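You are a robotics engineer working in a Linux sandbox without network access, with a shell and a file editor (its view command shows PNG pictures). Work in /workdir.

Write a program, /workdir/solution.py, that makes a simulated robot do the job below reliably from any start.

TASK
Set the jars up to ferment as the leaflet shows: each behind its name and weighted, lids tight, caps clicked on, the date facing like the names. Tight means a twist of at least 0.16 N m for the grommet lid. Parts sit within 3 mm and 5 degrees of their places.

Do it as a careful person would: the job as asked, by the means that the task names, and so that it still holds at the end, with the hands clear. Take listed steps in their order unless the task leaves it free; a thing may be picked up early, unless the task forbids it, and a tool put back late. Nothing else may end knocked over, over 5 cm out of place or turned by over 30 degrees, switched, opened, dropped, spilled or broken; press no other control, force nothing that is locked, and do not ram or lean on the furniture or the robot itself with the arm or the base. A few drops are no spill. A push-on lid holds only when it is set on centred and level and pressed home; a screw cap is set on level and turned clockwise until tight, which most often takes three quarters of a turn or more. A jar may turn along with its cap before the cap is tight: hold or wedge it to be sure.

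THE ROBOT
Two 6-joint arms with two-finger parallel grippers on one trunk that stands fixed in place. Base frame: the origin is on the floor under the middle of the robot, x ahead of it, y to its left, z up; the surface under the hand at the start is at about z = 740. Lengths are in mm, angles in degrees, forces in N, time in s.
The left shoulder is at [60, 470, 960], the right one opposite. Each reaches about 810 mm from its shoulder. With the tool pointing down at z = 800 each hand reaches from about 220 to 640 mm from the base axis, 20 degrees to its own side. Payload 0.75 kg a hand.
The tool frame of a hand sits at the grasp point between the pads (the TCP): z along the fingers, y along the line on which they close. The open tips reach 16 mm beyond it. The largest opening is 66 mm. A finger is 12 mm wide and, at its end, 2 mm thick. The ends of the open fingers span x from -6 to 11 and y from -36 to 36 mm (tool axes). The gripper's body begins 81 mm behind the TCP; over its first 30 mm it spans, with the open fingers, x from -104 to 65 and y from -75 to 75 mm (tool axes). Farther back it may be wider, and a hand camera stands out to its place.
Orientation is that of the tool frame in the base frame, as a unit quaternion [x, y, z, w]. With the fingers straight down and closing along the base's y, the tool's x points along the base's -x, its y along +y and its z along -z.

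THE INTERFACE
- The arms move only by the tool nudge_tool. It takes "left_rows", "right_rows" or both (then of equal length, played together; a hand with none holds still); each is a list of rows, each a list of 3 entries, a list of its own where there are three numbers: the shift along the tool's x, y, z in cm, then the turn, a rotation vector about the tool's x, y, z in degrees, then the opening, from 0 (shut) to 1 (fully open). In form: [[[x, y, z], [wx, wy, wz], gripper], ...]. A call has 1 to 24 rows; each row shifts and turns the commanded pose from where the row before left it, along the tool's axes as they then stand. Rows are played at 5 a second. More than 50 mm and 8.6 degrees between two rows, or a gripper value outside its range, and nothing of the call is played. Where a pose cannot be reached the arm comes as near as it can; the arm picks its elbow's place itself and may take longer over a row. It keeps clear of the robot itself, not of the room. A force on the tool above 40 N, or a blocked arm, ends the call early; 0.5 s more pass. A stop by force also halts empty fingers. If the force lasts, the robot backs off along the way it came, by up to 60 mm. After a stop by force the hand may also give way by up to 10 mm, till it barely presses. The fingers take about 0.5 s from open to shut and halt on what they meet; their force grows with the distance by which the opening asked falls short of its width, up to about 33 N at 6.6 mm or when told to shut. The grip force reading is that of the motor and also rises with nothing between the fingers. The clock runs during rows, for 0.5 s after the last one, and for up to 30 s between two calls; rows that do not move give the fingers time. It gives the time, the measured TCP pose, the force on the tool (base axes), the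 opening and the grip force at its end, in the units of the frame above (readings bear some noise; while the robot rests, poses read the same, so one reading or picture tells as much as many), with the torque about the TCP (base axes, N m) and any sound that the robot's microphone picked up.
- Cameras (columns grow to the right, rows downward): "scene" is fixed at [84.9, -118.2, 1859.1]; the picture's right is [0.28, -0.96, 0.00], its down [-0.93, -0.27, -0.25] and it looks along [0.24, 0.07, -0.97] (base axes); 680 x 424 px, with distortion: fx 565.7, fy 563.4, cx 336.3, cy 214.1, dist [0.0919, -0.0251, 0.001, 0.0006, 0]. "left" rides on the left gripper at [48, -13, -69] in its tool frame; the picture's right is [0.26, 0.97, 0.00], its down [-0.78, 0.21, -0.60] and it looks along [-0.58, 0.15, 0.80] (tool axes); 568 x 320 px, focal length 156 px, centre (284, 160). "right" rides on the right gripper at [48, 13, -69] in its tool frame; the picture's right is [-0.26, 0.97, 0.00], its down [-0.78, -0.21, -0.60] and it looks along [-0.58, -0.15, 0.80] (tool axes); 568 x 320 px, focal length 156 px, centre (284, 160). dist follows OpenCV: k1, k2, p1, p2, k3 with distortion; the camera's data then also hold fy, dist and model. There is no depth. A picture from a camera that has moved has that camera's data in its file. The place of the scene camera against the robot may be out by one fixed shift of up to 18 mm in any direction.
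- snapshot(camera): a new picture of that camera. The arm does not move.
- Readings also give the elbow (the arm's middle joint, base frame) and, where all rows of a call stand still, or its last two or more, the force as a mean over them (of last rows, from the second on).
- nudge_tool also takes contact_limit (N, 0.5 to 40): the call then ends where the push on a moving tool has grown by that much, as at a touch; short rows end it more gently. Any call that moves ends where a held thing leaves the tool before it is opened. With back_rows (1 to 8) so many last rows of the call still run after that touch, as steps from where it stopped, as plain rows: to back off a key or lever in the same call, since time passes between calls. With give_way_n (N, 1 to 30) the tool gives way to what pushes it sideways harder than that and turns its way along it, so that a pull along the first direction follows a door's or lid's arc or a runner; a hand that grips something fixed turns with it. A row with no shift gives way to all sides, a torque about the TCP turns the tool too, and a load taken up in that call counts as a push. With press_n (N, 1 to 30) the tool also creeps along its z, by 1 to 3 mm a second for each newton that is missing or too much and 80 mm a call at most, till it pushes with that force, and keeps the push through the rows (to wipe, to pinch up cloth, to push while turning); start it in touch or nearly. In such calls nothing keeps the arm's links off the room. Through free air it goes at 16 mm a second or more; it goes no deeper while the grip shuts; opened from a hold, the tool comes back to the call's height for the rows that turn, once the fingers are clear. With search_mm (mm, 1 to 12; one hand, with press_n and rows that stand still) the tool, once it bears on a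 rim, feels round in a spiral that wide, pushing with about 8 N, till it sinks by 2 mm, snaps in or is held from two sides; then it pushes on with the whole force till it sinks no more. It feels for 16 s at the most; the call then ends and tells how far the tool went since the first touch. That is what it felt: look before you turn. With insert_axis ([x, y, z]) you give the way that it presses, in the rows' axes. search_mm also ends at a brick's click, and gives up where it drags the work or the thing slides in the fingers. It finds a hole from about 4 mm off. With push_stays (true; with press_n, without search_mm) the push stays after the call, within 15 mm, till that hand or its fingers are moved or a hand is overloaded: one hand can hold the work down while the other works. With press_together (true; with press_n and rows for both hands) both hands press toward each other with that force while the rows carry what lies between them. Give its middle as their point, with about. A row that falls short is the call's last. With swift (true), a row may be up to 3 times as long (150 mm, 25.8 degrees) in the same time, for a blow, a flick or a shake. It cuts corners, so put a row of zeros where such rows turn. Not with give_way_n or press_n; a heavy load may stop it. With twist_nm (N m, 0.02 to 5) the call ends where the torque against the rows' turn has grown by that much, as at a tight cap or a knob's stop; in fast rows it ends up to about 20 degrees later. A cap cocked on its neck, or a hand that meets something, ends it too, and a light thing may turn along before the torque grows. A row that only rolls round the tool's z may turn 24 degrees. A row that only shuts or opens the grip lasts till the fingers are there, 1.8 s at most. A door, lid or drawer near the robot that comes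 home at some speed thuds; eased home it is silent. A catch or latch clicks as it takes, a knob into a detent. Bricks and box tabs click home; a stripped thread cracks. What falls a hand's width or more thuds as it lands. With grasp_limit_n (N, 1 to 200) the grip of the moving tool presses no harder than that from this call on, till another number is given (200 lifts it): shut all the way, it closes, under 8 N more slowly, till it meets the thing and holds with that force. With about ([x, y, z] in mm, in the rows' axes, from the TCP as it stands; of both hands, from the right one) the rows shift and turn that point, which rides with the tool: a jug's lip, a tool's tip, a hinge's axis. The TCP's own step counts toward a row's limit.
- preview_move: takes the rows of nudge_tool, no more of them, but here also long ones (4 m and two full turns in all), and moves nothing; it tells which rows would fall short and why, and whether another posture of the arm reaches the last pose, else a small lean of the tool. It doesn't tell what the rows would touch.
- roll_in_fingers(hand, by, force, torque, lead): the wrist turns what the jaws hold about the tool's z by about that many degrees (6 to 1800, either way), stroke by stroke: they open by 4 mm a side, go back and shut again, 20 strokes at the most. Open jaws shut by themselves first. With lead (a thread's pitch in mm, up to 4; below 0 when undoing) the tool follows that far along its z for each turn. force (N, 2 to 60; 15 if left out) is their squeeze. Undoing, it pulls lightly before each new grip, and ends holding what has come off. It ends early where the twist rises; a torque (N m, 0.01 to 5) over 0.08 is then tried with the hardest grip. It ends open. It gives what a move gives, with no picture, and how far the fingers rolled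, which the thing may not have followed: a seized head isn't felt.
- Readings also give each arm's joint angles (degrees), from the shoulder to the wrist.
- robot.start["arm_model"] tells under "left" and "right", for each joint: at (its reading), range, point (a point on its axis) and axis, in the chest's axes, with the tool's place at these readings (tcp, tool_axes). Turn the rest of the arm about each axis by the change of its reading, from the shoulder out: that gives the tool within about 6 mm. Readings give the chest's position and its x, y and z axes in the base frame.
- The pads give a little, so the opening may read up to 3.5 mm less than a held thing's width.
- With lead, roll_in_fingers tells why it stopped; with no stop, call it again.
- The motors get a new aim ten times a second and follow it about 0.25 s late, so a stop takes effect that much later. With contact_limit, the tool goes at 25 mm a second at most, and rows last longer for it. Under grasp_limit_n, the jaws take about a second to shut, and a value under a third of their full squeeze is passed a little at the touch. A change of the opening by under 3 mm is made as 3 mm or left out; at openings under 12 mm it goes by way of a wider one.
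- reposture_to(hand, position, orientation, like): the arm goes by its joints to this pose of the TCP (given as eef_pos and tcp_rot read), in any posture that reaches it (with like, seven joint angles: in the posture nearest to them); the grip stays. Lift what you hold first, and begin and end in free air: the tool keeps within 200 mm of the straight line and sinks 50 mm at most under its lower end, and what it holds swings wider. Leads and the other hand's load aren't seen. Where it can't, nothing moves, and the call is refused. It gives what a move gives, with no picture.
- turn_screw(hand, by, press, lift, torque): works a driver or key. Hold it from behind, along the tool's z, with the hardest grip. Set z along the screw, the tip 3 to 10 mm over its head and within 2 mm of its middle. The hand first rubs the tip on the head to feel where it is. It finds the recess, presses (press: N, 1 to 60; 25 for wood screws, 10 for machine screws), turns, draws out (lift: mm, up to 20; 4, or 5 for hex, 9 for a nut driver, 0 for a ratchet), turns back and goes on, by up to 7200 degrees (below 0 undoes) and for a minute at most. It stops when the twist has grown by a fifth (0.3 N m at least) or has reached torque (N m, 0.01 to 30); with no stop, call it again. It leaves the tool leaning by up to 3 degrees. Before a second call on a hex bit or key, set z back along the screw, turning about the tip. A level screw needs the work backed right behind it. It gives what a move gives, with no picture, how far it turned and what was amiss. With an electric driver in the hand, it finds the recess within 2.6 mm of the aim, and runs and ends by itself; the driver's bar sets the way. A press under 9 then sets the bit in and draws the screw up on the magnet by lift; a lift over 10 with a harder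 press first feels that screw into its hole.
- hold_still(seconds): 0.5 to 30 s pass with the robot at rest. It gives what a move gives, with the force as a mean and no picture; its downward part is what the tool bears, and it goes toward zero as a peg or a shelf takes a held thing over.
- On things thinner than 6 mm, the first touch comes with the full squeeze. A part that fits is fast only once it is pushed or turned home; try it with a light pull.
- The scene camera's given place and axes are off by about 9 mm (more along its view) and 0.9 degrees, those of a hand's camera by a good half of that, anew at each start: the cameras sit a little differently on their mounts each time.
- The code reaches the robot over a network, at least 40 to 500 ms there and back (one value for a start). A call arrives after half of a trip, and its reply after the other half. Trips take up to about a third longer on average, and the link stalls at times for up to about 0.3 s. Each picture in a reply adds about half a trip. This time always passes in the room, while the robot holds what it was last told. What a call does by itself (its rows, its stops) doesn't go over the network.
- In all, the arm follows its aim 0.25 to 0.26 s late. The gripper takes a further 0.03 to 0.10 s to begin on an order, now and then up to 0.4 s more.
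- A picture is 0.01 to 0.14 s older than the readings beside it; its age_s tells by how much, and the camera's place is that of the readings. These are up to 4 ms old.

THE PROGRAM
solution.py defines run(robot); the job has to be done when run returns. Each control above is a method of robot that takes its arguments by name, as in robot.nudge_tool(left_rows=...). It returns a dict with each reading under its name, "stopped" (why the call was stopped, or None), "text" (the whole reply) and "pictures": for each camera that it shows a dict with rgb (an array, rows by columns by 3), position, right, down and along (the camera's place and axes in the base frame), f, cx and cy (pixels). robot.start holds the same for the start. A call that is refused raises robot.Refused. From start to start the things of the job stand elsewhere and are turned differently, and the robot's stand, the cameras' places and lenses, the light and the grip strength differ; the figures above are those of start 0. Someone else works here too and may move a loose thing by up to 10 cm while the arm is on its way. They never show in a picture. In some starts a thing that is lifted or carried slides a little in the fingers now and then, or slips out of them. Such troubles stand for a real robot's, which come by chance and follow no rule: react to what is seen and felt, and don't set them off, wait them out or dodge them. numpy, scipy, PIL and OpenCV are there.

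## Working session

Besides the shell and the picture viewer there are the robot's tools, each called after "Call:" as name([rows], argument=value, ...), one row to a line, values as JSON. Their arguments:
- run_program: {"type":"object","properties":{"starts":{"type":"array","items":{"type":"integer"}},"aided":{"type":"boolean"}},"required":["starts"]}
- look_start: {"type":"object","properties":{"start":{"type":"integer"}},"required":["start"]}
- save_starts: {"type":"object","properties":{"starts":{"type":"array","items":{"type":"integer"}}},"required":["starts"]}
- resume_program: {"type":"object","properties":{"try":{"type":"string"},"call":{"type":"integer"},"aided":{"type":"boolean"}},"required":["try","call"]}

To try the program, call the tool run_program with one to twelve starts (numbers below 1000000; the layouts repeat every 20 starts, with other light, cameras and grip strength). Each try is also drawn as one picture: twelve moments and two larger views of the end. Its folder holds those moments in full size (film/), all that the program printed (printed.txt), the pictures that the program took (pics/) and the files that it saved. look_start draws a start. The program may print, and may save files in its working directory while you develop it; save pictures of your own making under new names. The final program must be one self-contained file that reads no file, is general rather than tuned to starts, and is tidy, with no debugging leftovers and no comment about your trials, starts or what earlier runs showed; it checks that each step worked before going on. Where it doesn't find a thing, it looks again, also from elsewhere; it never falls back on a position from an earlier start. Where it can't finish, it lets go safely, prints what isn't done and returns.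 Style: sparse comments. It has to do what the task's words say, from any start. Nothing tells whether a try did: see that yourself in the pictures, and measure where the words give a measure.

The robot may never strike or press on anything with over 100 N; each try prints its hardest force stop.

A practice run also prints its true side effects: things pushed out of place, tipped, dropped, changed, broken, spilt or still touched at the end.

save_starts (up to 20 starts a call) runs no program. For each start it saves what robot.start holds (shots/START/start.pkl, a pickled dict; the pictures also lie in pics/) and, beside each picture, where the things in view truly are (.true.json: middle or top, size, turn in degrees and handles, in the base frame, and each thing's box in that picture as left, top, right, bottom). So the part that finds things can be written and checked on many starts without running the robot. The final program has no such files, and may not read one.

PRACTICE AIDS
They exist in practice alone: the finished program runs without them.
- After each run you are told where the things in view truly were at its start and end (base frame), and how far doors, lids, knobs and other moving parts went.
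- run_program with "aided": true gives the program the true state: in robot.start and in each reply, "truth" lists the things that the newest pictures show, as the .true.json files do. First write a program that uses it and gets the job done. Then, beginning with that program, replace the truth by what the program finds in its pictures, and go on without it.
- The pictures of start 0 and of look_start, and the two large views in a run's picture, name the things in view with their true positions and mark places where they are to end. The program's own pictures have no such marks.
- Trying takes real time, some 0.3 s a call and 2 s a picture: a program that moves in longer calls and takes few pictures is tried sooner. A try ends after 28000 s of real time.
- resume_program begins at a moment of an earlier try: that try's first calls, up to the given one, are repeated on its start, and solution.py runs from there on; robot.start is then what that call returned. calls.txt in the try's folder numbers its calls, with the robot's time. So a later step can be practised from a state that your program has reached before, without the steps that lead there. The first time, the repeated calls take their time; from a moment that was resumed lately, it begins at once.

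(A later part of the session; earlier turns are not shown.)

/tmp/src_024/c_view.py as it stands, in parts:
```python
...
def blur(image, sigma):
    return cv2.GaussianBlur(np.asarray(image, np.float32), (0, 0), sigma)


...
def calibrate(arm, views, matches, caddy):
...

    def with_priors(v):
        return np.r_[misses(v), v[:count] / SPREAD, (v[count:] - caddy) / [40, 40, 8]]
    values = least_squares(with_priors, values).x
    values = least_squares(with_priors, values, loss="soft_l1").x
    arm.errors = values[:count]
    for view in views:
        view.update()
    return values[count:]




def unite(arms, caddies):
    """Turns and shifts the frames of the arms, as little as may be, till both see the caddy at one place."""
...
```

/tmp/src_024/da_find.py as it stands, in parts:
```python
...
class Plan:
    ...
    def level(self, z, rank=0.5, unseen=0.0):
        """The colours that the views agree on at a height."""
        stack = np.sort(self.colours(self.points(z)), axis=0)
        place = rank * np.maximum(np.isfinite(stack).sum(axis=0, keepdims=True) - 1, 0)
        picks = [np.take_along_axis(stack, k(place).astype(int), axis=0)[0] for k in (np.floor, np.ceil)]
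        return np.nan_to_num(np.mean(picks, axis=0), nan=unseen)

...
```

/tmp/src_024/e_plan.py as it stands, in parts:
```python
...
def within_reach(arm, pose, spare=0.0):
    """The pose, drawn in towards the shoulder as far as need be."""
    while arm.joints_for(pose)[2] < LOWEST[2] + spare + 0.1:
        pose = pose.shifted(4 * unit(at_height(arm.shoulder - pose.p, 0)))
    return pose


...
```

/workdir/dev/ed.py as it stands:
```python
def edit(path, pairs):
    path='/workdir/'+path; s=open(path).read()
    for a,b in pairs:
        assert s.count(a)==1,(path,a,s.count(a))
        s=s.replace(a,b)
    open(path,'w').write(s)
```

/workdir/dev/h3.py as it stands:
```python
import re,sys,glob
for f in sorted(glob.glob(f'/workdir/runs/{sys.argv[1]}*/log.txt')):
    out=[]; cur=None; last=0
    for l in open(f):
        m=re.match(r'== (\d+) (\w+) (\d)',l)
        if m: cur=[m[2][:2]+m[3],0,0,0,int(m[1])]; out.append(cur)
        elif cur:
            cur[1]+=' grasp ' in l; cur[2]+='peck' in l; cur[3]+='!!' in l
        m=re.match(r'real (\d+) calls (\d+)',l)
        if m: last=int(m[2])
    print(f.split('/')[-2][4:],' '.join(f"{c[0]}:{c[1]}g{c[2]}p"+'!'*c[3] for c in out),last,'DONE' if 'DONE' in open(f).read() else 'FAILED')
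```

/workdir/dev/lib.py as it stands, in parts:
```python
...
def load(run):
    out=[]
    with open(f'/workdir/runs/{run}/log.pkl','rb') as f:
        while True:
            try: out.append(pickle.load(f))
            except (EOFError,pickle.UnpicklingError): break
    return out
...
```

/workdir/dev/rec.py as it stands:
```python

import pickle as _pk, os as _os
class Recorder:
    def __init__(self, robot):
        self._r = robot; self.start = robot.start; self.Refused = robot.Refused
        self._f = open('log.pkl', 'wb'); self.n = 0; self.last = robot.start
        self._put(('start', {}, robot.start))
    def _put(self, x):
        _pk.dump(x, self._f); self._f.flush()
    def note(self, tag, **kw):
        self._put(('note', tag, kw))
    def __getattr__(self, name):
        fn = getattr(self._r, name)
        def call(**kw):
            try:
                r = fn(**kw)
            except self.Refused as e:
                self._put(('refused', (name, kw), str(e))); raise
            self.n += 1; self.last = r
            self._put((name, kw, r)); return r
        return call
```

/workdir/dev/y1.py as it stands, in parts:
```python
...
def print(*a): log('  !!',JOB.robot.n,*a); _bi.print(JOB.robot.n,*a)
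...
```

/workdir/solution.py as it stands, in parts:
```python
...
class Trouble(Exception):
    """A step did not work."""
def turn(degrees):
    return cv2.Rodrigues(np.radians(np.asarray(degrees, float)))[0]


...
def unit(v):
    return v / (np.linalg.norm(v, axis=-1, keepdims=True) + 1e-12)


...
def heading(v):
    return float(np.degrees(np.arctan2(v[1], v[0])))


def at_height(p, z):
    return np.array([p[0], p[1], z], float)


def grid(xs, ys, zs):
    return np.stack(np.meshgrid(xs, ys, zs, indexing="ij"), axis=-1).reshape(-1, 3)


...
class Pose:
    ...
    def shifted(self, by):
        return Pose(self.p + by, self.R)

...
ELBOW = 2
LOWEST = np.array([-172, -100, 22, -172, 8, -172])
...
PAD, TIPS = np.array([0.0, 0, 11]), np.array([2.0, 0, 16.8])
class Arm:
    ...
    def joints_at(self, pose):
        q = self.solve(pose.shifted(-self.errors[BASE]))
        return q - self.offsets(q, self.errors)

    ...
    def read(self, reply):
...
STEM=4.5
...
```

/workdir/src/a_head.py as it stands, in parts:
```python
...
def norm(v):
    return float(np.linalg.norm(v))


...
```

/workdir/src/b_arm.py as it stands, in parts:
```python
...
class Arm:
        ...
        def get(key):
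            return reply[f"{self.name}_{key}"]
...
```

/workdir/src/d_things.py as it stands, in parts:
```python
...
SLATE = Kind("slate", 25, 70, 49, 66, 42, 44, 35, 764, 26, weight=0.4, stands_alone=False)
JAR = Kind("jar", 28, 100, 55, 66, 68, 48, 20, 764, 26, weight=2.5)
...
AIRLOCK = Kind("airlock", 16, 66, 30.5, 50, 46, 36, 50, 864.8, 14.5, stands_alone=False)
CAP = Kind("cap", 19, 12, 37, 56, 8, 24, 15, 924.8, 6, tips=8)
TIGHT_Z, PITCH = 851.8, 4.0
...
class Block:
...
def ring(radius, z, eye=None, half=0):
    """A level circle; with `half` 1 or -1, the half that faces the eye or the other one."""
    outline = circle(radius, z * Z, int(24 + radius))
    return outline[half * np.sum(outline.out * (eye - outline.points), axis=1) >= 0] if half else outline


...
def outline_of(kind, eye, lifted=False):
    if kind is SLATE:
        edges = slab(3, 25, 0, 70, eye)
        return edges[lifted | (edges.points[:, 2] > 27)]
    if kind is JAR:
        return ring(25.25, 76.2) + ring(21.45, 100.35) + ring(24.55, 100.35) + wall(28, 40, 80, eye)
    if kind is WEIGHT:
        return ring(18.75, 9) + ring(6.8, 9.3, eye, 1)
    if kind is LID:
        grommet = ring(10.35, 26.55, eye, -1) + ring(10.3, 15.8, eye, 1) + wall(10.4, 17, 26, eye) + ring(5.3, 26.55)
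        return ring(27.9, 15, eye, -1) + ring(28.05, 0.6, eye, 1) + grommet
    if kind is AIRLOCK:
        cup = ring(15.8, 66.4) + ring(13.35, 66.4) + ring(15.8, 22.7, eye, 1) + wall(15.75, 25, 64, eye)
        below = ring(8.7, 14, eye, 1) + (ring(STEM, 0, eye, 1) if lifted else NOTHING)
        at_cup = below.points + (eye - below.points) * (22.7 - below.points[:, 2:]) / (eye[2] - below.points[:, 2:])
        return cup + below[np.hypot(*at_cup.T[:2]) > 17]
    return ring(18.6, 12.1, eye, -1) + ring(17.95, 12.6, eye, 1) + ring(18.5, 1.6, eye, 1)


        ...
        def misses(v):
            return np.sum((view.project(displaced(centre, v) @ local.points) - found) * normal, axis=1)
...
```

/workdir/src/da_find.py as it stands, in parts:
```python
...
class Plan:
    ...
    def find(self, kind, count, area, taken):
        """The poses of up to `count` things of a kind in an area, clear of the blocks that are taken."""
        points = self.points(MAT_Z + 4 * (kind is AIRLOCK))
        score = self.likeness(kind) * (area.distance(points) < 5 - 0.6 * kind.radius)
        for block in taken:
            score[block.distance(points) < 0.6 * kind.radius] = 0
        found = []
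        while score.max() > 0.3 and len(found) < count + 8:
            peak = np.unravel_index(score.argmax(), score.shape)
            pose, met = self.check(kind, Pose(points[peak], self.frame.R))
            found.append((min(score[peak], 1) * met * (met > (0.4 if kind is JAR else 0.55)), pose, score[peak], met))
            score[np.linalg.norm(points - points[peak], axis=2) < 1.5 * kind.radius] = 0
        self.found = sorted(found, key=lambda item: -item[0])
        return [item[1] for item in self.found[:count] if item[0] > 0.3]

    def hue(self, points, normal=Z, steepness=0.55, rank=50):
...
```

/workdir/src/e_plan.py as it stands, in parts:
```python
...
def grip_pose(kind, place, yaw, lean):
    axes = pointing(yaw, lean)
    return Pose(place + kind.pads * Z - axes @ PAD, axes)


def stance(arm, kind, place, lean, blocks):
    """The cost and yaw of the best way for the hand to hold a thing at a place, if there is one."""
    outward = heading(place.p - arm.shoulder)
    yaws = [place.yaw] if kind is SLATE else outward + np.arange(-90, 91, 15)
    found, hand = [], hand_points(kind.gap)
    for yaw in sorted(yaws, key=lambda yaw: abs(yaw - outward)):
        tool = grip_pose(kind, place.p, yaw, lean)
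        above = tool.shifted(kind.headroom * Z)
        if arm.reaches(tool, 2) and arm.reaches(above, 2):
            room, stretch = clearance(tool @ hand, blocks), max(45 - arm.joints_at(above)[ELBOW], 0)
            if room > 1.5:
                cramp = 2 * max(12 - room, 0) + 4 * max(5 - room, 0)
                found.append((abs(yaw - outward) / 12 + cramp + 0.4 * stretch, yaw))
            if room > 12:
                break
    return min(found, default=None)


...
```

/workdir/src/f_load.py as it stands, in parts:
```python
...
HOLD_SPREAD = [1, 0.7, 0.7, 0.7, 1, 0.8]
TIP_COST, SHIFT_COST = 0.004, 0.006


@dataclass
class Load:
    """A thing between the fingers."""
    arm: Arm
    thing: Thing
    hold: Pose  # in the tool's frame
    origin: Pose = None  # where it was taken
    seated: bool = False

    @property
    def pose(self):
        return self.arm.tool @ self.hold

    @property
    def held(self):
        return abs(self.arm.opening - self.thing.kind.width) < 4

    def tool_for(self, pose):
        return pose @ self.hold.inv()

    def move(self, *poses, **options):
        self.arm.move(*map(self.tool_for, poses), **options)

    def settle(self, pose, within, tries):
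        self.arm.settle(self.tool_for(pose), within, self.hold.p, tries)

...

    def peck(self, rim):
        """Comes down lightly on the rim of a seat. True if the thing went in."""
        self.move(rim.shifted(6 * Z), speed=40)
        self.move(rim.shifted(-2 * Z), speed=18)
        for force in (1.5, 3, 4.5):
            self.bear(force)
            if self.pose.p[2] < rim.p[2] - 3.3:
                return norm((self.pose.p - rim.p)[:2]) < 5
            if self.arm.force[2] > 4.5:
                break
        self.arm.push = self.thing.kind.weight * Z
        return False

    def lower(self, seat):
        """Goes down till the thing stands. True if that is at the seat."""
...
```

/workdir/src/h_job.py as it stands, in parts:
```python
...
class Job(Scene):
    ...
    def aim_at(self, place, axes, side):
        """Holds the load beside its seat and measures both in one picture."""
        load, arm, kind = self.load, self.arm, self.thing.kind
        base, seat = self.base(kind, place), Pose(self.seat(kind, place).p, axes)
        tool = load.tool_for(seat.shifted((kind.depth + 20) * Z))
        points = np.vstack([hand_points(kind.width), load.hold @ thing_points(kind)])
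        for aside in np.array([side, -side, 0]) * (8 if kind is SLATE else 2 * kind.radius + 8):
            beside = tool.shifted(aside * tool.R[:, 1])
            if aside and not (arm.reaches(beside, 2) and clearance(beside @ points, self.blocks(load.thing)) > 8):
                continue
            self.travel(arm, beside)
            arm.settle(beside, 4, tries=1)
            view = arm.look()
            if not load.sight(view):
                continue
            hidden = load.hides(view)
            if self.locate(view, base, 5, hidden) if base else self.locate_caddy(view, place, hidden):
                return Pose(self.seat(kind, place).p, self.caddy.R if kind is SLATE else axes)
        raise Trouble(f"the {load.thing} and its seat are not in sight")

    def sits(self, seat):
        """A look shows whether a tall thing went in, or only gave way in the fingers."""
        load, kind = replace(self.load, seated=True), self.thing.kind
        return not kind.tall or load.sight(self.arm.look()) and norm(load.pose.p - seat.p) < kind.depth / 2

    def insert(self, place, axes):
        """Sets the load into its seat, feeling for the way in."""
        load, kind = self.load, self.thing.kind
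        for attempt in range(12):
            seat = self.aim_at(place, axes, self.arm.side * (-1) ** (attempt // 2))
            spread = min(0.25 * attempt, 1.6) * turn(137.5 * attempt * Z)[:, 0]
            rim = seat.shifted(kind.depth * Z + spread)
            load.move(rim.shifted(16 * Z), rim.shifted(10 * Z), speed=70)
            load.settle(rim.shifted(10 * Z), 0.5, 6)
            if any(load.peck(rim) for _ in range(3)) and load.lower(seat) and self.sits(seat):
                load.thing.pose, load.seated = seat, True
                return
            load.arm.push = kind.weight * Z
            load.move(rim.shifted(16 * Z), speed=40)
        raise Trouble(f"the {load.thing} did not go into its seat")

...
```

```bash
cd /workdir; cat > /tmp/e1.py <<'EOF'
exec(open('/workdir/dev/ed.py').read())
edit('src/d_things.py',[("ring(STEM, 0, eye, 1)","ring(3.5, 0, eye, 1)")])
edit('src/e_plan.py',[
("    return Pose(place + kind.pads * Z - axes @ PAD, axes)","    return Pose(place + (kind.pads + 0.08 * lean) * Z - axes @ PAD, axes)"),
("max(45 - arm.joints_at(above)[ELBOW], 0)","max(50 - arm.joints_at(above)[ELBOW], 0)"),
])
edit('src/f_load.py',[
("TIP_COST, SHIFT_COST = 0.004, 0.006\n","""TIP_COST, SHIFT_COST = 0.004, 0.006
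AIMS = grid(np.arange(-5, 5.1, 0.25), np.arange(-5, 5.1, 0.25), [0]).reshape(41, 41, 3)  # outward and sideways
"""),
("    seated: bool = False\n","    seated: bool = False\n    misses: list = field(default_factory=list)  # the aims at which it did not go in\n"),
("    def peck(self, rim):",'''    def within_reach(self, seat):
        """The seat's pose, tilted towards the arm if the thing has tipped too far in the fingers to get there level."""
        kind, axis = self.thing.kind, unit(np.cross(seat.p - self.arm.shoulder, Z))
        for tilt in range(4 if kind.stands_alone else 16):
            pose = Pose(seat.p, turn(tilt * axis) @ seat.R)
            if self.arm.joints_at(self.tool_for(pose.shifted(kind.headroom * Z)))[ELBOW] > LOWEST[ELBOW] + 3:
                return pose
        raise Trouble(f"the {self.thing} has tipped in the fingers")

    def best_aim(self):
        """Where, from the seat as it is seen, the way in most likely lies."""
        odds = (4 + np.sum(((AIMS + 0.4 * X) / [1.3, 0.8, 1]) ** 2, axis=2)) ** -3.0
        for miss in self.misses:
            odds *= 1 - 0.6 * np.exp(-np.sum((AIMS - miss) ** 2, axis=2))
        return AIMS.reshape(-1, 3)[np.argmax(blur(odds, 2.5))]

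    def peck(self, rim):'''),
])
edit('src/h_job.py',[
("np.array([side, -side, 0]) * (8 if kind is SLATE else 2 * kind.radius + 8)","np.array([side, -side, 0]) * (2 * kind.radius + 8)"),
("""            seat = self.aim_at(place, axes, self.arm.side * (-1) ** (attempt // 2))
            spread = min(0.25 * attempt, 1.6) * turn(137.5 * attempt * Z)[:, 0]
            rim = seat.shifted(kind.depth * Z + spread)
            load.move(rim.shifted(16 * Z), rim.shifted(10 * Z), speed=70)
            load.settle(rim.shifted(10 * Z), 0.5, 6)
            if any(load.peck(rim) for _ in range(3)) and load.lower(seat) and self.sits(seat):
                load.thing.pose, load.seated = seat, True
                return
""","""            seen = load.within_reach(self.aim_at(place, axes, self.arm.side * (-1) ** (attempt // 2)))
            outward = turn(heading(seen.p - self.arm.shoulder) * Z)
            seat = seen.shifted(outward @ load.best_aim())
            rim = seat.shifted(kind.depth * Z)
            load.move(rim.shifted(16 * Z), rim.shifted(10 * Z), speed=70)
            load.settle(rim.shifted(10 * Z), 0.5, 6)
            for _ in range(3):
                if load.peck(rim):
                    if load.lower(seat) and self.sits(seat):
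                        load.thing.pose, load.seated = seat, True
                        return
                    break
                load.misses.append(at_height(load.pose.p - seen.p, 0) @ outward)
"""),
])
edit('src/da_find.py',[
("""            found.append((min(score[peak], 1) * met * (met > (0.4 if kind is JAR else 0.55)), pose, score[peak], met))
""","""            found.append((min(score[peak], 1) * met * (met > (0.4 if kind is JAR else 0.55)), pose))
"""),
("""        self.found = sorted(found, key=lambda item: -item[0])
        return [item[1] for item in self.found[:count] if item[0] > 0.3]
""","""        return [pose for merit, pose in sorted(found, key=lambda item: -item[0])[:count] if merit > 0.3]
"""),
])
edit('src/c_view.py',[("    return values[count:]\n\n\n\n\ndef unite","    return values[count:]\n\n\ndef unite")])
EOF
python /tmp/e1.py
cat > dev/build.sh <<'EOF'
#!/bin/sh
# build.sh [dev files]: concatenates the sources into solution.py
cd /workdir && python - src/[a-y]*_*.py "$@" <<'PY'
import sys,ast
text="\n\n\n".join(open(f).read().strip("\n") for f in sys.argv[1:])+"\n"
ast.parse(text); open('solution.py','w').write(text)
PY
EOF
ls src/[a-y]*_*.py; dev/build.sh src/z_run.py; wc solution.py; cat dev/env.py | head -30
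```

```text
src/a_head.py
src/b_arm.py
src/c_view.py
src/d_things.py
src/da_find.py
src/e_plan.py
src/f_load.py
src/g_scene.py
src/h_job.py
 1589  8967 73217 solution.py
import glob, sys, os
sys.path.insert(0,'/workdir/dev')
from lib import load
exec(''.join(open(f).read() for f in sorted(glob.glob('/workdir/src/[a-y]*_*.py'))))
np.set_printoptions(precision=2,suppress=True,linewidth=200)
class Fake:
    def __init__(s,start): s.start=start
def noted_views(run):
    L=load(run); start=L[0][2]; out=[]; n=0
    for name,kw,r in L[1:]:
        if name=='note':
            if kw=='view':
                arm=Arm(Fake(start),r['arm']); arm.errors=r['errors']
                v=View(arm,pic,r['q'],r['opening']); v.note=r; v.n=n; v.truth=truth; out.append(v)
            continue
        if name=='refused': continue
        n+=1
        if name=='snapshot': pic=r['pictures'][kw['camera']]; truth=r.get('truth')
    return start,out
def big(v,centre,half,s,gamma=0.8):
    u=v.project(np.array(centre,float)).round().astype(int); x0,y0=u[0]-half,u[1]-half
    im=np.pad(v.rgb,((400,400),(400,400),(0,0)))[y0+400:y0+400+2*half,x0+400:x0+400+2*half]
    im=cv2.resize((255*(im/255)**gamma).astype(np.uint8)[...,::-1],None,fx=s,fy=s,interpolation=cv2.INTER_CUBIC)
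    def dots(P,col=(0,255,255)):
        for p in (v.project(P)-[x0,y0]+.5)*s-.5: cv2.circle(im,tuple(np.int32(p.round())),1,col,-1)
    return im,dots
def tile(ims,n,out='/workdir/view/t.png'):
    H=max(i.shape[0] for i in ims); W=max(i.shape[1] for i in ims)
    ims=[np.pad(i,((0,H-i.shape[0]),(0,W-i.shape[1]),(0,0))) for i in ims]
    while len(ims)%n: ims.append(np.zeros_like(ims[0]))
```

```bash
cd /workdir; cat > /tmp/t1.py <<'EOF'
exec(open('/workdir/dev/env.py').read())
rng=np.random.default_rng(0)
L=Load(None,None,None)
for k in range(16):
    a=L.best_aim(); print(a[:2],end=' ')
    for _ in range(3): L.misses.append(a+np.r_[rng.normal(0,[0.75,0.4]),0])
print()
# simulate: true offset b, clearance 0.85
for b in ([0,0],[-1.5,0],[1.5,0],[0,1.5],[-3,0],[3,0],[0,2.5],[2,2]):
    N=[]
    for t in range(60):
        L=Load(None,None,None); n=0
        for k in range(40):
            a=L.best_aim(); e=rng.normal(0,[0.3,0.3]); side=rng.normal(0,0.4); ok=False
            for _ in range(3):
                m=a[:2]+[rng.normal(0,0.75),side+rng.normal(0,0.2)]; n+=1
                if norm(m+e-b)<0.85: ok=True;break
                L.misses.append(np.r_[m,0])
            if ok:break
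        N.append(k+1)
    print(b,np.percentile(N,[50,90,100]))
EOF
python /tmp/t1.py; (for s in 0 1 4 5 7 9 13 15 16; do python dev/plan2.py $s & done; wait) 2>&1 | sort -n; nproc
```

```text
[-0.5  0. ] [0.75 0.  ] [-1.75  0.  ] [-1.25  0.75] [-1. -1.] [1.25 0.  ] [0.5  1.25] [ 1.5  -1.25] [-1.75  0.  ] [ 0.25 -1.5 ] [-3.  1.] [2.5 1. ] [-3.   -1.25] [1.   1.25] [ 1.   -1.75] [-5.    0.25] 
[0, 0] [1. 2. 4.]
[-1.5, 0] [1. 2. 3.]
[1.5, 0] [ 3.  5. 28.]
[0, 1.5] [ 6.   9.1 16. ]
[-3, 0] [ 5.   7.1 26. ]
[3, 0] [ 8. 15. 40.]
[0, 2.5] [13.5 23.1 38. ]
[2, 2] [13.5 21.  37. ]
0 [300.  50.]  s:R0(12) j:L5 j:L0 j:L0 w:L5 w:L0 w:L0 l:L0 l:L0 l:R20(16)L0 a:R30 a:R10 a:R0 c:R10L5 c:R10 c:R0 17
1 [ 350. -100.]  s:R0(9) j:L0R5 j:L20 j:L0 w:L10R10 w:L15(10) w:L0 l:R0 l:R10R0 l:L20L0 a:R5 a:R0 a:R5 c:R5 c:R0 c:R0 21
4 [400. -50.]  s:R0(9) j:L0R20 j:L15 j:L0 w:L10R10 w:L15 w:L0 l:R0 l:R20R0 l:L20L0 a:R20 a:R0 a:R5 c:R15(11) c:R0 c:R0 20
5 [300.   0.]  s:R0(11) j:L20 j:L0 j:L0 w:L15 w:L0 w:L0 l:R0 l:L0 l:L0 a:R20 a:R0 a:R0 c:R15(12) c:R0 c:R0 19
7 [300. -50.]  s:R0(10) j:L15R0 j:L5 j:L0 w:L10R0 w:L5 w:L0 l:R0 l:R0 l:L0 a:R5 a:R0 a:R5 c:R10 c:R0 c:R0 20
9 [ 400. -150.]  s:R0 j:L0R0 j:L15R5 j:L15 w:R15(18) w:L0R5 w:L15 l:R0 l:R0 l:R15R0 a:R0 a:R5 a:R5 c:R0 c:R0 c:R0 15
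13 [400.  50.]  s:R15(13) j:L15 j:L0 j:L0 w:L15 w:L0 w:L0 l:R20R0 l:L20(8)L0 l:L0 a:R45 a:R20 a:R0 c:R35L25(15)L0 c:R15(9) c:R0 22
15 [ 400. -100.]  s:R0(8) j:L0R10 j:L5R10 j:L5 w:L10R15 w:L0R15 w:L5 l:R0 l:R10R0 l:L25L0 a:R10 a:R0 a:R5 c:R15 c:R0 c:R0 18
16 [ 300. -100.]  s:R0(9) j:L0R0 j:L15 j:L0 w:L0(9)R0 w:L15 w:L0 l:R0 l:R10R0 l:R10R0 a:R0 a:R0 a:R5 c:R0 c:R0 c:R0 19
2
```

```bash
cd /workdir; sed -i 's/CAP = Kind("cap", 19, 12, 37, 56, 8, 24, 15,/CAP = Kind("cap", 19, 12, 37, 56, 8, 24, 25,/' src/d_things.py; (for s in 0 13 4 5; do python dev/plan2.py $s & done; wait) 2>&1 | sort -n | cut -d'a' -f2- ; grep -n "grasp cap" runs/027_start33/log.txt | cut -c1-150; grep -n -A25 "grasp cap0 right" runs/027_start33/log.txt | grep -v settle | cut -c1-170 | head -60
```

```text
:R30 a:R10 a:R0 c:R10L5 c:R10 c:R0 6
:R20 a:R0 a:R5 c:R20 c:R0 c:R0 4
:R20 a:R0 a:R0 c:R20 c:R0 c:R0 0
:R45 a:R20 a:R0 c:R25(12)L25 c:R20 c:R0 7
452:  1520 grasp cap right lean 25 at [ 350.1 -170.2  754. ] to [317.4 -73.5 754. ] trim [ 0.3  2.1 -1.5 -0.6  1.3  0.3]
458:  1563 grasp cap right lean 25 at [ 349.5 -172.   754. ] to [317.4 -73.5 754. ] trim [ 0.9  2.1 -0.4 -3.  -1.4  3. ]
465:  1610 grasp cap left lean 25 at [319.4 -71.6 754. ] to [515.7 106.3 754. ] trim [-0.1  0.6  0.3 -0.   1.2 -0.4]
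472:  1636 grasp cap left lean 0 at [514.8 106.3 754. ] to [396.9 147.6 924.8] trim [-0.2  0.7  0.5 -0.4  0.8 -0.1]
489:  1668 grasp cap right lean 15 at [ 350.2 -246.1  754. ] to [395.2  46.9 924.8] trim [ 0.2  1.4 -0.6 -0.3  1.2  0.1]
562:  1968 grasp cap right lean 15 at [ 351.7 -244.5  754. ] to [396.1  47.6 924.8] trim [ 0.8  2.3 -0.6 -0.3  0.4  1.4]
583:  2007 grasp cap right lean 0 at [ 349.4 -320.6  754. ] to [395.5 -52.4 924.8] trim [ 0.6  3.  -3.  -0.6  1.2  0.9]
```

```bash
cd /workdir; grep -H '!!' runs/02[4-7]*/log.txt | sed 's/runs.//; s/.log.txt//' | cut -c1-150 | awk '{$3="";print}' | sort | uniq -c | sort -k2 | head -50; python - <<'EOF'
import json,glob
d=json.load(open(glob.glob('/workdir/shots/0/**/*scene*.true.json',recursive=True)[0]))
d=d if isinstance(d,list) else d.get('things',d)
print([t['name'] for t in d])
EOF
```

```text
      1 024_start33: !!  FAILED Trouble('the left arm cannot get there')
      1 024_start33: !!  stopped in row 21 (left hand): the force on the tool passed its limit at 40 N (the readings are from after the stop); the command
      1 024_start33: !!  the left arm cannot get there; trying again
      1 024_start33: !!  the seat of the weight is not in sight; trying again
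      1 024_start41: !!  FAILED Trouble('the slate does not stand where it was set')
      1 024_start44: !!  FAILED Trouble('the right arm cannot get there')
      1 024_start44: !!  stopped in row 3 (right hand): the force on the tool passed its limit at 40 N (the readings are from after the stop); the command
      1 024_start44: !!  the seat of the cap is not in sight; trying again
      1 024_start45: !!  stopped in row 5 (left hand): the held thing left the tool; the commanded pose is now the measured one; trying again
      1 024_start45: !!  the fingers missed the cap; trying again
      4 024_start47: !!  the seat of the cap is not in sight; trying again
      1 024_start55: !!  FAILED Trouble('the lid was not found')
      1 024_start55: !!  no arm can bring the lid to its place; trying again
      1 024_start60: !!  FAILED Trouble('the lid was not found')
      1 024_start60: !!  stopped in row 2 (left hand): the force on the tool passed its limit at 43 N (the readings are from after the stop); the commande
      1 024_start60: !!  stopped in row 2 (left hand): the force on the tool passed its limit at 47 N (the readings are from after the stop); the commande
      2 024_start60: !!  the lid is not where it was; trying again
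      1 024_start60: !!  the slate did not go into its seat; trying again
      1 024_start68: !!  FAILED Trouble('the slate does not stand where it was set')
      2 024_start68: !!  the slate did not go into its seat; trying again
      1 024_start69: !!  FAILED Trouble('the caddy was not found')
      1 024_start76: !!  FAILED Trouble('the slate does not stand where it was set')
      1 025_start45: !!  0 [ 3. -2. 42.] 1 0 [ 3.5 -1.3 4.9] [-3.6 7.4 -0.9]
      1 025_start45: !!  180 [-3. 2. 42.] 1 1 [-3. 1.1 5. ] [-1.1 5.6 -0.4]
      1 025_start45: !!  270 [ 0. -4. 40.] 3 1 [ 0.3 -6.7 4. ] [-3.3 7.8 -0.4]
      1 025_start45: !!  45 [ 2. 1. 37.] 0 1 [2.4 0.5 0.2] [ 2.8 -7.8 1.2]
      1 025_start45: !!  90 [ 0. 3. 37.] 1 1 [-0.2 4.3 0.9] [ 3.6 -9.2 -0.1]
      3 027_start33: !!  the airlock did not go into its seat.
      1 027_start33: !!  the cap and its seat are not in sight.
      1 027_start33: !!  the fingers did not get round the cap.
      1 027_start33: !!  the jar is not where it was.
      1 027_start33: !!  the right arm cannot get there.
      1 027_start51: !!  stopped in row 4 (left hand): the held thing left the tool; the commanded pose is now the measured one.
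      1 027_start55: !!  the jar is not where it was.
      1 027_start60: !!  the lid is not where it was.
['chili jar', 'glass weight', 'airlock', 'mustard green jar', 'glass weight', 'airlock', 'carrot jar', 'glass weight', 'airlock', 'date slate', 'grommet lid', 'dust cap', 'grommet lid', 'dust cap', 'grommet lid', 'dust cap']
```

```bash
cd /workdir; dev/build.sh dev/rec.py dev/y1.py
```

```text
(no output)
```

Call:
run_program(starts=[113,133,104,105,100,115,109,93], aided=true)

```text
start 113: the program ran to its end; ended at 1381 s after 868 calls; force stops 0; side effects: none; picture: runs/029_start113/film.png
truly, at the start (base frame, mm): chili jar middle [535.0, 335.0, 804.0], turned -90.0 degrees; glass weight middle [390.0, 406.0, 765.0], turned 55.0 degrees; airlock middle [555.0, -170.0, 791.0], turned -90.0 degrees; mustard green jar middle [535.0, 245.0, 804.0], turned -90.0 degrees; glass weight middle [390.0, 340.0, 765.0], turned -90.0 degrees; airlock middle [555.0, -240.0, 791.0], turned -90.0 degrees; carrot jar middle [535.0, 425.0, 804.0], turned -90.0 degrees; glass weight middle [405.0, 241.0, 765.0], turned 20.0 degrees; airlock middle [555.0, -310.0, 791.0], turned -90.0 degrees; date slate middle [450.0, -205.0, 789.0], turned -90.0 degrees; grommet lid middle [525.0, 131.0, 767.0], turned 32.0 degrees; dust cap middle [355.0, -170.0, 760.0], turned -90.0 degrees; grommet lid middle [536.0, 38.0, 767.0], turned 103.0 degrees; dust cap middle [355.0, -245.0, 760.0], turned -90.0 degrees; grommet lid middle [545.0, -50.0, 767.0], turned -90.0 degrees; dust cap middle [355.0, -320.0, 760.0], turned -90.0 degrees
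truly, at the end (base frame, mm): chili jar middle [399.0, 150.0, 814.0], turned -137.0 degrees; airlock middle [399.0, 150.0, 898.0], turned -47.0 degrees; mustard green jar middle [398.0, 49.0, 814.0], turned -119.0 degrees; airlock middle [398.0, 49.0, 898.0], turned -88.0 degrees; carrot jar middle [399.0, -50.0, 814.0], turned -125.0 degrees; glass weight middle [397.0, -49.0, 851.0], turned -1.0 degrees; airlock middle [399.0, -50.0, 898.0], turned -86.0 degrees; date slate middle [444.0, -1.0, 799.0], turned -90.0 degrees; grommet lid middle [399.0, 150.0, 866.0], turned -12.0 degrees; dust cap middle [399.0, 150.0, 930.0], turned -119.0 degrees; grommet lid middle [398.0, 49.0, 866.0], turned 74.0 degrees; dust cap middle [398.0, 49.0, 930.0], turned -82.0 degrees; grommet lid middle [399.0, -50.0, 866.0], turned -127.0 degrees; dust cap middle [399.0, -50.0, 930.0], turned -65.0 degrees

start 133: the program ran to its end; ended at 1094 s after 646 calls; force stops 0; side effects: none; picture: runs/029_start133/film.png
truly, at the start (base frame, mm): chili jar middle [535.0, 335.0, 804.0], turned -90.0 degrees; glass weight middle [390.0, 406.0, 765.0], turned 55.0 degrees; airlock middle [555.0, -170.0, 791.0], turned -90.0 degrees; mustard green jar middle [535.0, 245.0, 804.0], turned -90.0 degrees; glass weight middle [390.0, 340.0, 765.0], turned -90.0 degrees; airlock middle [555.0, -240.0, 791.0], turned -90.0 degrees; carrot jar middle [535.0, 425.0, 804.0], turned -90.0 degrees; glass weight middle [405.0, 241.0, 765.0], turned 20.0 degrees; airlock middle [555.0, -310.0, 791.0], turned -90.0 degrees; date slate middle [450.0, -205.0, 789.0], turned -90.0 degrees; grommet lid middle [525.0, 131.0, 767.0], turned 32.0 degrees; dust cap middle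 [355.0, -170.0, 760.0], turned -90.0 degrees; grommet lid middle [536.0, 38.0, 767.0], turned 103.0 degrees; dust cap middle [355.0, -245.0, 760.0], turned -90.0 degrees; grommet lid middle [545.0, -50.0, 767.0], turned -90.0 degrees; dust cap middle [355.0, -320.0, 760.0], turned -90.0 degrees
truly, at the end (base frame, mm): chili jar middle [399.0, 151.0, 814.0], turned -118.0 degrees; glass weight middle [398.0, 151.0, 851.0], turned 23.0 degrees; airlock middle [555.0, -170.0, 791.0], turned -90.0 degrees; mustard green jar middle [400.0, 51.0, 814.0], turned -101.0 degrees; glass weight middle [398.0, 51.0, 851.0], turned -119.0 degrees; airlock middle [555.0, -240.0, 791.0], turned -90.0 degrees; carrot jar middle [401.0, -51.0, 814.0], turned -130.0 degrees; glass weight middle [400.0, -52.0, 851.0], turned -9.0 degrees; airlock middle [555.0, -310.0, 791.0], turned -90.0 degrees; date slate middle [444.0, -1.0, 799.0], turned -90.0 degrees; grommet lid middle [525.0, 131.0, 767.0], turned 32.0 degrees; dust cap middle [355.0, -170.0, 760.0], turned -90.0 degrees; grommet lid middle [548.0, -34.0, 767.0], turned 101.0 degrees; dust cap middle [355.0, -245.0, 760.0], turned -90.0 degrees; grommet lid middle [401.0, -51.0, 866.0], turned -152.0 degrees; dust cap middle [355.0, -320.0, 760.0], turned -90.0 degrees
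157 stopped in row 4 (left hand): the held thing left the tool; the commanded pose is now the measured one.
387 the lid is not where it was.
423 the lid was not found.
460 the lid was not found.
497 the lid was not found.
534 the lid was not found.
571 the lid was not found.
608 the lid was not found.
645 the lid was not found.
645 FAILED Trouble('the lid could not be fitted')

start 104: the program ran to its end; ended at 1457 s after 816 calls; force stops 0; side effects: none; picture: runs/029_start104/film.png
truly, at the start (base frame, mm): chili jar middle [535.0, 235.0, 804.0], turned -90.0 degrees; glass weight middle [390.0, 320.0, 765.0], turned -90.0 degrees; airlock middle [555.0, -270.0, 791.0], turned -90.0 degrees; mustard green jar middle [532.0, 128.0, 804.0], turned 71.0 degrees; glass weight middle [390.0, 240.0, 765.0], turned -90.0 degrees; airlock middle [555.0, -340.0, 791.0], turned -90.0 degrees; carrot jar middle [535.0, 325.0, 804.0], turned -90.0 degrees; glass weight middle [390.0, 160.0, 765.0], turned -90.0 degrees; airlock middle [555.0, -410.0, 791.0], turned -90.0 degrees; date slate middle [450.0, -305.0, 789.0], turned -90.0 degrees; grommet lid middle [545.0, 50.0, 767.0], turned -90.0 degrees; dust cap middle [364.0, -282.0, 760.0], turned -18.0 degrees; grommet lid middle [545.0, -50.0, 767.0], turned -90.0 degrees; dust cap middle [355.0, -345.0, 760.0], turned -90.0 degrees; grommet lid middle [545.0, -150.0, 767.0], turned -90.0 degrees; dust cap middle [355.0, -420.0, 760.0], turned -90.0 degrees
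truly, at the end (base frame, mm): chili jar middle [399.0, 49.0, 814.0], turned -134.0 degrees; glass weight middle [399.0, 50.0, 851.0], turned -134.0 degrees; airlock middle [399.0, 49.0, 898.0], turned -31.0 degrees; mustard green jar middle [400.0, -51.0, 814.0], turned -83.0 degrees; glass weight middle [399.0, -51.0, 851.0], turned 117.0 degrees; airlock middle [400.0, -51.0, 898.0], turned -85.0 degrees; carrot jar middle [399.0, -151.0, 814.0], turned -129.0 degrees; glass weight middle [400.0, -151.0, 851.0], turned -52.0 degrees; airlock middle [399.0, -151.0, 898.0], turned -54.0 degrees; date slate middle [444.0, -101.0, 799.0], turned -90.0 degrees; grommet lid middle [399.0, 49.0, 866.0], turned -136.0 degrees; dust cap middle [399.0, 49.0, 930.0], turned -11.0 degrees; grommet lid middle [400.0, -51.0, 866.0], turned 157.0 degrees; dust cap middle [400.0, -51.0, 930.0], turned -62.0 degrees; grommet lid middle [399.0, -151.0, 866.0], turned -104.0 degrees; dust cap middle [399.0, -151.0, 930.0], turned -56.0 degrees
204 the weight is not where it was.

start 105: the program ran to its end; ended at 1172 s after 782 calls; force stops 0; side effects: none; picture: runs/029_start105/film.png
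truly, at the start (base frame, mm): chili jar middle [453.0, 297.0, 804.0], turned 73.0 degrees; glass weight middle [283.0, 386.0, 765.0], turned 152.0 degrees; airlock middle [455.0, -220.0, 791.0], turned -90.0 degrees; mustard green jar middle [435.0, 195.0, 804.0], turned -90.0 degrees; glass weight middle [287.0, 276.0, 765.0], turned 8.0 degrees; airlock middle [455.0, -290.0, 791.0], turned -90.0 degrees; carrot jar middle [435.0, 375.0, 804.0], turned -90.0 degrees; glass weight middle [290.0, 210.0, 765.0], turned -90.0 degrees; airlock middle [455.0, -360.0, 791.0], turned -90.0 degrees; date slate middle [350.0, -255.0, 789.0], turned -90.0 degrees; grommet lid middle [445.0, 100.0, 767.0], turned -90.0 degrees; dust cap middle [255.0, -220.0, 760.0], turned -90.0 degrees; grommet lid middle [426.0, 17.0, 767.0], turned 10.0 degrees; dust cap middle [255.0, -295.0, 760.0], turned -90.0 degrees; grommet lid middle [445.0, -100.0, 767.0], turned -90.0 degrees; dust cap middle [265.0, -401.0, 760.0], turned -78.0 degrees
truly, at the end (base frame, mm): chili jar middle [299.0, 100.0, 814.0], turned 19.0 degrees; glass weight middle [297.0, 102.0, 851.0], turned 95.0 degrees; airlock middle [299.0, 100.0, 898.0], turned -71.0 degrees; mustard green jar middle [299.0, -1.0, 814.0], turned -128.0 degrees; glass weight middle [297.0, 1.0, 851.0], turned -26.0 degrees; airlock middle [299.0, -1.0, 898.0], turned -79.0 degrees; carrot jar middle [300.0, -99.0, 814.0], turned 96.0 degrees; glass weight middle [301.0, -99.0, 851.0], turned 148.0 degrees; airlock middle [300.0, -100.0, 898.0], turned -79.0 degrees; date slate middle [344.0, -50.0, 799.0], turned -90.0 degrees; grommet lid middle [299.0, 100.0, 866.0], turned -142.0 degrees; dust cap middle [299.0,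 100.0, 930.0], turned -122.0 degrees; grommet lid middle [299.0, -1.0, 866.0], turned -32.0 degrees; dust cap middle [299.0, -1.0, 930.0], turned -23.0 degrees; grommet lid middle [300.0, -99.0, 866.0], turned 159.0 degrees; dust cap middle [300.0, -100.0, 930.0], turned -40.0 degrees

start 100: the program ran to its end; ended at 1429 s after 879 calls; force stops 0; side effects: none; picture: runs/029_start100/film.png
truly, at the start (base frame, mm): chili jar middle [435.0, 335.0, 804.0], turned -90.0 degrees; glass weight middle [290.0, 420.0, 765.0], turned -90.0 degrees; airlock middle [455.0, -170.0, 791.0], turned -90.0 degrees; mustard green jar middle [435.0, 245.0, 804.0], turned -90.0 degrees; glass weight middle [290.0, 340.0, 765.0], turned -90.0 degrees; airlock middle [455.0, -240.0, 791.0], turned -90.0 degrees; carrot jar middle [435.0, 425.0, 804.0], turned -90.0 degrees; glass weight middle [290.0, 260.0, 765.0], turned -90.0 degrees; airlock middle [455.0, -310.0, 791.0], turned -90.0 degrees; date slate middle [350.0, -205.0, 789.0], turned -90.0 degrees; grommet lid middle [432.0, 149.0, 767.0], turned -7.0 degrees; dust cap middle [255.0, -170.0, 760.0], turned -90.0 degrees; grommet lid middle [431.0, 39.0, 767.0], turned 125.0 degrees; dust cap middle [255.0, -245.0, 760.0], turned -90.0 degrees; grommet lid middle [454.0, -97.0, 767.0], turned -113.0 degrees; dust cap middle [252.0, -350.0, 760.0], turned 67.0 degrees
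truly, at the end (base frame, mm): chili jar middle [300.0, 150.0, 814.0], turned -147.0 degrees; airlock middle [300.0, 151.0, 898.0], turned -31.0 degrees; mustard green jar middle [299.0, 50.0, 814.0], turned -118.0 degrees; airlock middle [298.0, 50.0, 898.0], turned -68.0 degrees; carrot jar middle [298.0, -50.0, 814.0], turned -166.0 degrees; airlock middle [298.0, -50.0, 898.0], turned -81.0 degrees; date slate middle [344.0, 0.0, 799.0], turned -90.0 degrees; grommet lid middle [299.0, 50.0, 866.0], turned -57.0 degrees; dust cap middle [300.0, 151.0, 930.0], turned -174.0 degrees; grommet lid middle [298.0, -50.0, 866.0], turned 87.0 degrees; dust cap middle [298.0, 50.0, 930.0], turned -150.0 degrees; grommet lid middle [300.0, 150.0, 866.0], turned -77.0 degrees; dust cap middle [298.0, -50.0, 930.0], turned 95.0 degrees; fermenting set leaflet middle [652.0, -288.0, 873.0], turned -90.0 degrees

start 115: the program ran to its end; ended at 1394 s after 961 calls; force stops 0; side effects: none; picture: runs/029_start115/film.png
truly, at the start (base frame, mm): chili jar middle [535.0, 185.0, 804.0], turned -90.0 degrees; glass weight middle [407.0, 286.0, 765.0], turned -111.0 degrees; airlock middle [555.0, -320.0, 791.0], turned -90.0 degrees; mustard green jar middle [520.0, 105.0, 804.0], turned 105.0 degrees; glass weight middle [390.0, 190.0, 765.0], turned -90.0 degrees; airlock middle [555.0, -390.0, 791.0], turned -90.0 degrees; carrot jar middle [535.0, 275.0, 804.0], turned -90.0 degrees; glass weight middle [383.0, 91.0, 765.0], turned 147.0 degrees; airlock middle [555.0, -460.0, 791.0], turned -90.0 degrees; date slate middle [450.0, -355.0, 789.0], turned -90.0 degrees; grommet lid middle [545.0, 0.0, 767.0], turned -90.0 degrees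; dust cap middle [371.0, -307.0, 760.0], turned 146.0 degrees; grommet lid middle [534.0, -79.0, 767.0], turned 8.0 degrees; dust cap middle [355.0, -395.0, 760.0], turned -90.0 degrees; grommet lid middle [550.0, -223.0, 767.0], turned 22.0 degrees; dust cap middle [363.0, -496.0, 760.0], turned -61.0 degrees
truly, at the end (base frame, mm): chili jar middle [400.0, -1.0, 814.0], turned 106.0 degrees; glass weight middle [402.0, -2.0, 851.0], turned 83.0 degrees; airlock middle [400.0, -1.0, 898.0], turned -38.0 degrees; mustard green jar middle [400.0, -101.0, 814.0], turned -8.0 degrees; glass weight middle [400.0, -100.0, 851.0], turned -170.0 degrees; airlock middle [400.0, -101.0, 898.0], turned -97.0 degrees; carrot jar middle [399.0, -201.0, 814.0], turned -151.0 degrees; glass weight middle [399.0, -201.0, 851.0], turned 158.0 degrees; airlock middle [399.0, -200.0, 898.0], turned -52.0 degrees; grommet lid middle [400.0, -1.0, 866.0], turned 116.0 degrees; dust cap middle [400.0, -1.0, 930.0], turned 172.0 degrees; grommet lid middle [400.0, -101.0, 866.0], turned -20.0 degrees; dust cap middle [400.0, -101.0, 930.0], turned -57.0 degrees; grommet lid middle [399.0, -201.0, 866.0], turned -16.0 degrees; dust cap middle [399.0, -200.0, 930.0], turned -18.0 degrees

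start 109: the program ran to its end; ended at 1484 s after 1064 calls; force stops 0; side effects: none; picture: runs/029_start109/film.png
truly, at the start (base frame, mm): chili jar middle [535.0, 135.0, 804.0], turned -90.0 degrees; glass weight middle [390.0, 220.0, 765.0], turned -90.0 degrees; airlock middle [555.0, -370.0, 791.0], turned -90.0 degrees; mustard green jar middle [535.0, 45.0, 804.0], turned -90.0 degrees; glass weight middle [390.0, 140.0, 765.0], turned -90.0 degrees; airlock middle [555.0, -440.0, 791.0], turned -90.0 degrees; carrot jar middle [530.0, 245.0, 804.0], turned -97.0 degrees; glass weight middle [390.0, 60.0, 765.0], turned -90.0 degrees; airlock middle [555.0, -510.0, 791.0], turned -90.0 degrees; date slate middle [450.0, -405.0, 789.0], turned -90.0 degrees; grommet lid middle [538.0, -61.0, 767.0], turned -121.0 degrees; dust cap middle [355.0, -370.0, 760.0], turned -90.0 degrees; grommet lid middle [545.0, -150.0, 767.0], turned -90.0 degrees; dust cap middle [355.0, -445.0, 760.0], turned -90.0 degrees; grommet lid middle [545.0, -250.0, 767.0], turned -90.0 degrees; dust cap middle [355.0, -551.0, 760.0], turned -13.0 degrees
truly, at the end (base frame, mm): chili jar middle [400.0, -52.0, 814.0], turned -129.0 degrees; glass weight middle [399.0, -51.0, 851.0], turned -127.0 degrees; airlock middle [400.0, -52.0, 898.0], turned -95.0 degrees; mustard green jar middle [399.0, -152.0, 814.0], turned -172.0 degrees; glass weight middle [400.0, -151.0, 851.0], turned 160.0 degrees; airlock middle [399.0, -152.0, 898.0], turned -50.0 degrees; carrot jar middle [399.0, -251.0, 814.0], turned 64.0 degrees; airlock middle [399.0, -252.0, 898.0], turned -49.0 degrees; date slate middle [444.0, -201.0, 799.0], turned -90.0 degrees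; grommet lid middle [400.0, -52.0, 866.0], turned -155.0 degrees; dust cap middle [400.0, -52.0, 930.0], turned -58.0 degrees; grommet lid middle [399.0, -152.0, 866.0], turned -159.0 degrees; dust cap middle [399.0, -152.0, 930.0], turned -51.0 degrees; grommet lid middle [399.0, -251.0, 866.0], turned 108.0 degrees; dust cap middle [399.0, -252.0, 930.0], turned 37.0 degrees; jar caddy middle [407.0, -151.0, 772.0], turned -90.0 degrees
171 the jar is not where it was.
566 the lid and its seat are not in sight.
573 the lid and its seat are not in sight.
703 the lid and its seat are not in sight.

start 93: the program ran to its end; ended at 1084 s after 729 calls; force stops 0; side effects: none; picture: runs/029_start93/film.png
truly, at the start (base frame, mm): chili jar middle [535.0, 335.0, 804.0], turned -90.0 degrees; glass weight middle [390.0, 406.0, 765.0], turned 55.0 degrees; airlock middle [555.0, -170.0, 791.0], turned -90.0 degrees; mustard green jar middle [535.0, 245.0, 804.0], turned -90.0 degrees; glass weight middle [390.0, 340.0, 765.0], turned -90.0 degrees; airlock middle [555.0, -240.0, 791.0], turned -90.0 degrees; carrot jar middle [535.0, 425.0, 804.0], turned -90.0 degrees; glass weight middle [405.0, 241.0, 765.0], turned 20.0 degrees; airlock middle [555.0, -310.0, 791.0], turned -90.0 degrees; date slate middle [450.0, -205.0, 789.0], turned -90.0 degrees; grommet lid middle [525.0, 131.0, 767.0], turned 32.0 degrees; dust cap middle [355.0, -170.0, 760.0], turned -90.0 degrees; grommet lid middle [536.0, 38.0, 767.0], turned 103.0 degrees; dust cap middle [355.0, -245.0, 760.0], turned -90.0 degrees; grommet lid middle [545.0, -50.0, 767.0], turned -90.0 degrees; dust cap middle [355.0, -320.0, 760.0], turned -90.0 degrees
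truly, at the end (base frame, mm): chili jar middle [398.0, 150.0, 814.0], turned -133.0 degrees; glass weight middle [398.0, 148.0, 851.0], turned 8.0 degrees; airlock middle [398.0, 150.0, 898.0], turned -31.0 degrees; mustard green jar middle [398.0, 50.0, 814.0], turned -118.0 degrees; glass weight middle [399.0, 51.0, 851.0], turned -135.0 degrees; airlock middle [399.0, 50.0, 898.0], turned -44.0 degrees; carrot jar middle [399.0, -49.0, 814.0], turned -127.0 degrees; glass weight middle [396.0, -49.0, 851.0], turned -2.0 degrees; airlock middle [398.0, -49.0, 898.0], turned -86.0 degrees; grommet lid middle [398.0, 150.0, 866.0], turned -10.0 degrees; dust cap middle [398.0, 150.0, 930.0], turned -118.0 degrees; grommet lid middle [398.0, 50.0, 866.0], turned 73.0 degrees; dust cap middle [399.0, 50.0, 930.0], turned -56.0 degrees; grommet lid middle [399.0, -49.0, 866.0], turned -125.0 degrees; dust cap middle [398.0, -49.0, 930.0], turned -66.0 degrees
```

```bash
cd /workdir; python dev/h3.py 029 | cut -c1-230; grep -n -A22 "== .* lid 1" runs/029_start133/log.txt | cut -c1-200; head -4 runs/029_start133/log.txt | cut -c1-330
```

```text
start100 sl3:1g7p ja2:1g2p ja1:1g1p ja0:1g1p we2:1g1p we1:1g1p we0:1g1p li2:2g2p li1:2g1p li0:3g23p ai0:1g4p ai1:1g1p ai2:1g1p ca0:2g1p ca1:1g4p ca2:1g2p 879 DONE
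start104 sl3:1g1p ja2:2g1p ja1:1g1p ja0:1g1p we2:3g1p! we1:1g1p we0:1g1p li2:2g4p li1:4g1p li0:3g3p ai0:1g1p ai1:1g1p ai2:1g1p ca0:1g1p ca1:1g1p ca2:1g3p 816 DONE
start105 sl3:1g3p ja2:1g1p ja1:1g1p ja0:1g1p we2:1g1p we1:1g1p we0:1g1p li2:2g19p li1:2g5p li0:2g9p ai0:1g1p ai1:1g1p ai2:1g1p ca0:1g2p ca1:1g1p ca2:1g1p 782 DONE
start109 sl3:1g1p ja2:2g1p ja1:3g1p! ja0:1g1p we2:2g1p we1:2g1p we0:1g1p li2:3g16p li1:3g19p!!! li0:3g4p ai0:1g1p ai1:1g1p ai2:1g1p ca0:1g4p ca1:1g1p ca2:1g3p 1064 DONE
start113 sl3:1g8p ja2:1g1p ja1:1g1p ja0:1g1p we2:1g1p we1:1g1p we0:1g1p li2:3g1p li1:3g4p li0:2g4p ai0:1g9p ai1:1g2p ai2:1g3p ca0:2g6p ca1:1g1p ca2:1g3p 868 DONE
start115 sl3:1g4p ja2:2g1p ja1:2g1p ja0:1g1p we2:2g1p we1:2g1p we0:1g1p li2:2g10p li1:3g1p li0:4g2p ai0:1g1p ai1:1g4p ai2:1g1p ca0:1g1p ca1:1g1p ca2:1g11p 961 DONE
start133 sl3:1g1p ja2:1g1p ja1:1g1p ja0:2g1p! we2:1g1p we1:1g1p we0:1g1p li2:3g4p li1:1g0p!!!!!!!!! 646 DONE
start93 sl3:1g1p ja2:1g1p ja1:1g1p ja0:1g1p we2:1g1p we1:1g1p we0:1g1p li2:3g1p li1:3g1p li0:2g1p ai0:1g3p ai1:1g1p ai2:1g1p ca0:2g1p ca1:1g2p ca2:1g1p 729 DONE
126:== 382 lid 1
127-  382 grasp lid left lean 15 at [531.8  37.3 754. ] to [532.7 237.1 754. ] trim [ 0.1  1.  -0.2  0.7  1.2 -0.3]
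128-   387 locate lid 0.08 moved [0. 0.] e-t [-11.1  72.2   0.5] tilt 0
129-  !! 387 the lid is not where it was.
130-  SEEK 389 lid [531.8  37.3 754. ]
131-  -> [531.8  37.3 754. ] e-t [-11.1  72.2   0.5] tilt 0
132-  !! 423 the lid was not found.
133-  SEEK 425 lid [531.8  37.3 754. ]
134-  -> [531.8  37.3 754. ] e-t [-11.1  72.2   0.5] tilt 0
135-  !! 460 the lid was not found.
136-  SEEK 462 lid [531.8  37.3 754. ]
137-  -> [531.8  37.3 754. ] e-t [-11.1  72.2   0.5] tilt 0
138-  !! 497 the lid was not found.
139-  SEEK 499 lid [531.8  37.3 754. ]
140-  -> [531.8  37.3 754. ] e-t [-11.1  72.2   0.5] tilt 0
141-  !! 534 the lid was not found.
142-  SEEK 536 lid [531.8  37.3 754. ]
143-  -> [531.8  37.3 754. ] e-t [-11.1  72.2   0.5] tilt 0
144-  !! 571 the lid was not found.
145-  SEEK 573 lid [531.8  37.3 754. ]
146-  -> [531.8  37.3 754. ] e-t [-11.1  72.2   0.5] tilt 0
147-  !! 608 the lid was not found.
148-  SEEK 610 lid [531.8  37.3 754. ]
caddy [394.8  49.  790. ] 0.0 true [400.  50.] mat 157.0 418.0 [ 1.   0.6 -0.4 -2.7  1.8 -2.7  0.  -1.8  5.3 -0.  -0.  -0.7 -1.5  3.  13.  -0.  -0.  -0.4 -0.   0. ] [ 1.   0.6  0.4 -3.3  0.4  2.2 -0.   1.8  5.2 -0.4  0.  -0.3 -8.5  0.1  1.7 -0.4 -0.4 -0.1 -0.   0. ]
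found cap:1.4 cap:0.5 cap:1.3 lid:1.0 lid:1.1 lid:1.3 jar:1.8 jar:1.9 jar:1.0 weight:0.4 weight:0.4 weight:0.4 airlock:1.3 airlock:1.9 airlock:2.0 slate:0.7 [19.67, 28.84, 54.32]
names [20.8 44.5 32. ] [(np.int64(0), array([531.3, 333.4, 754. ])), (np.int64(2), array([531.4, 424.2, 754. ])), (np.int64(1), array([530.3, 243.3, 754. ]))]
== 58 slate 3
```

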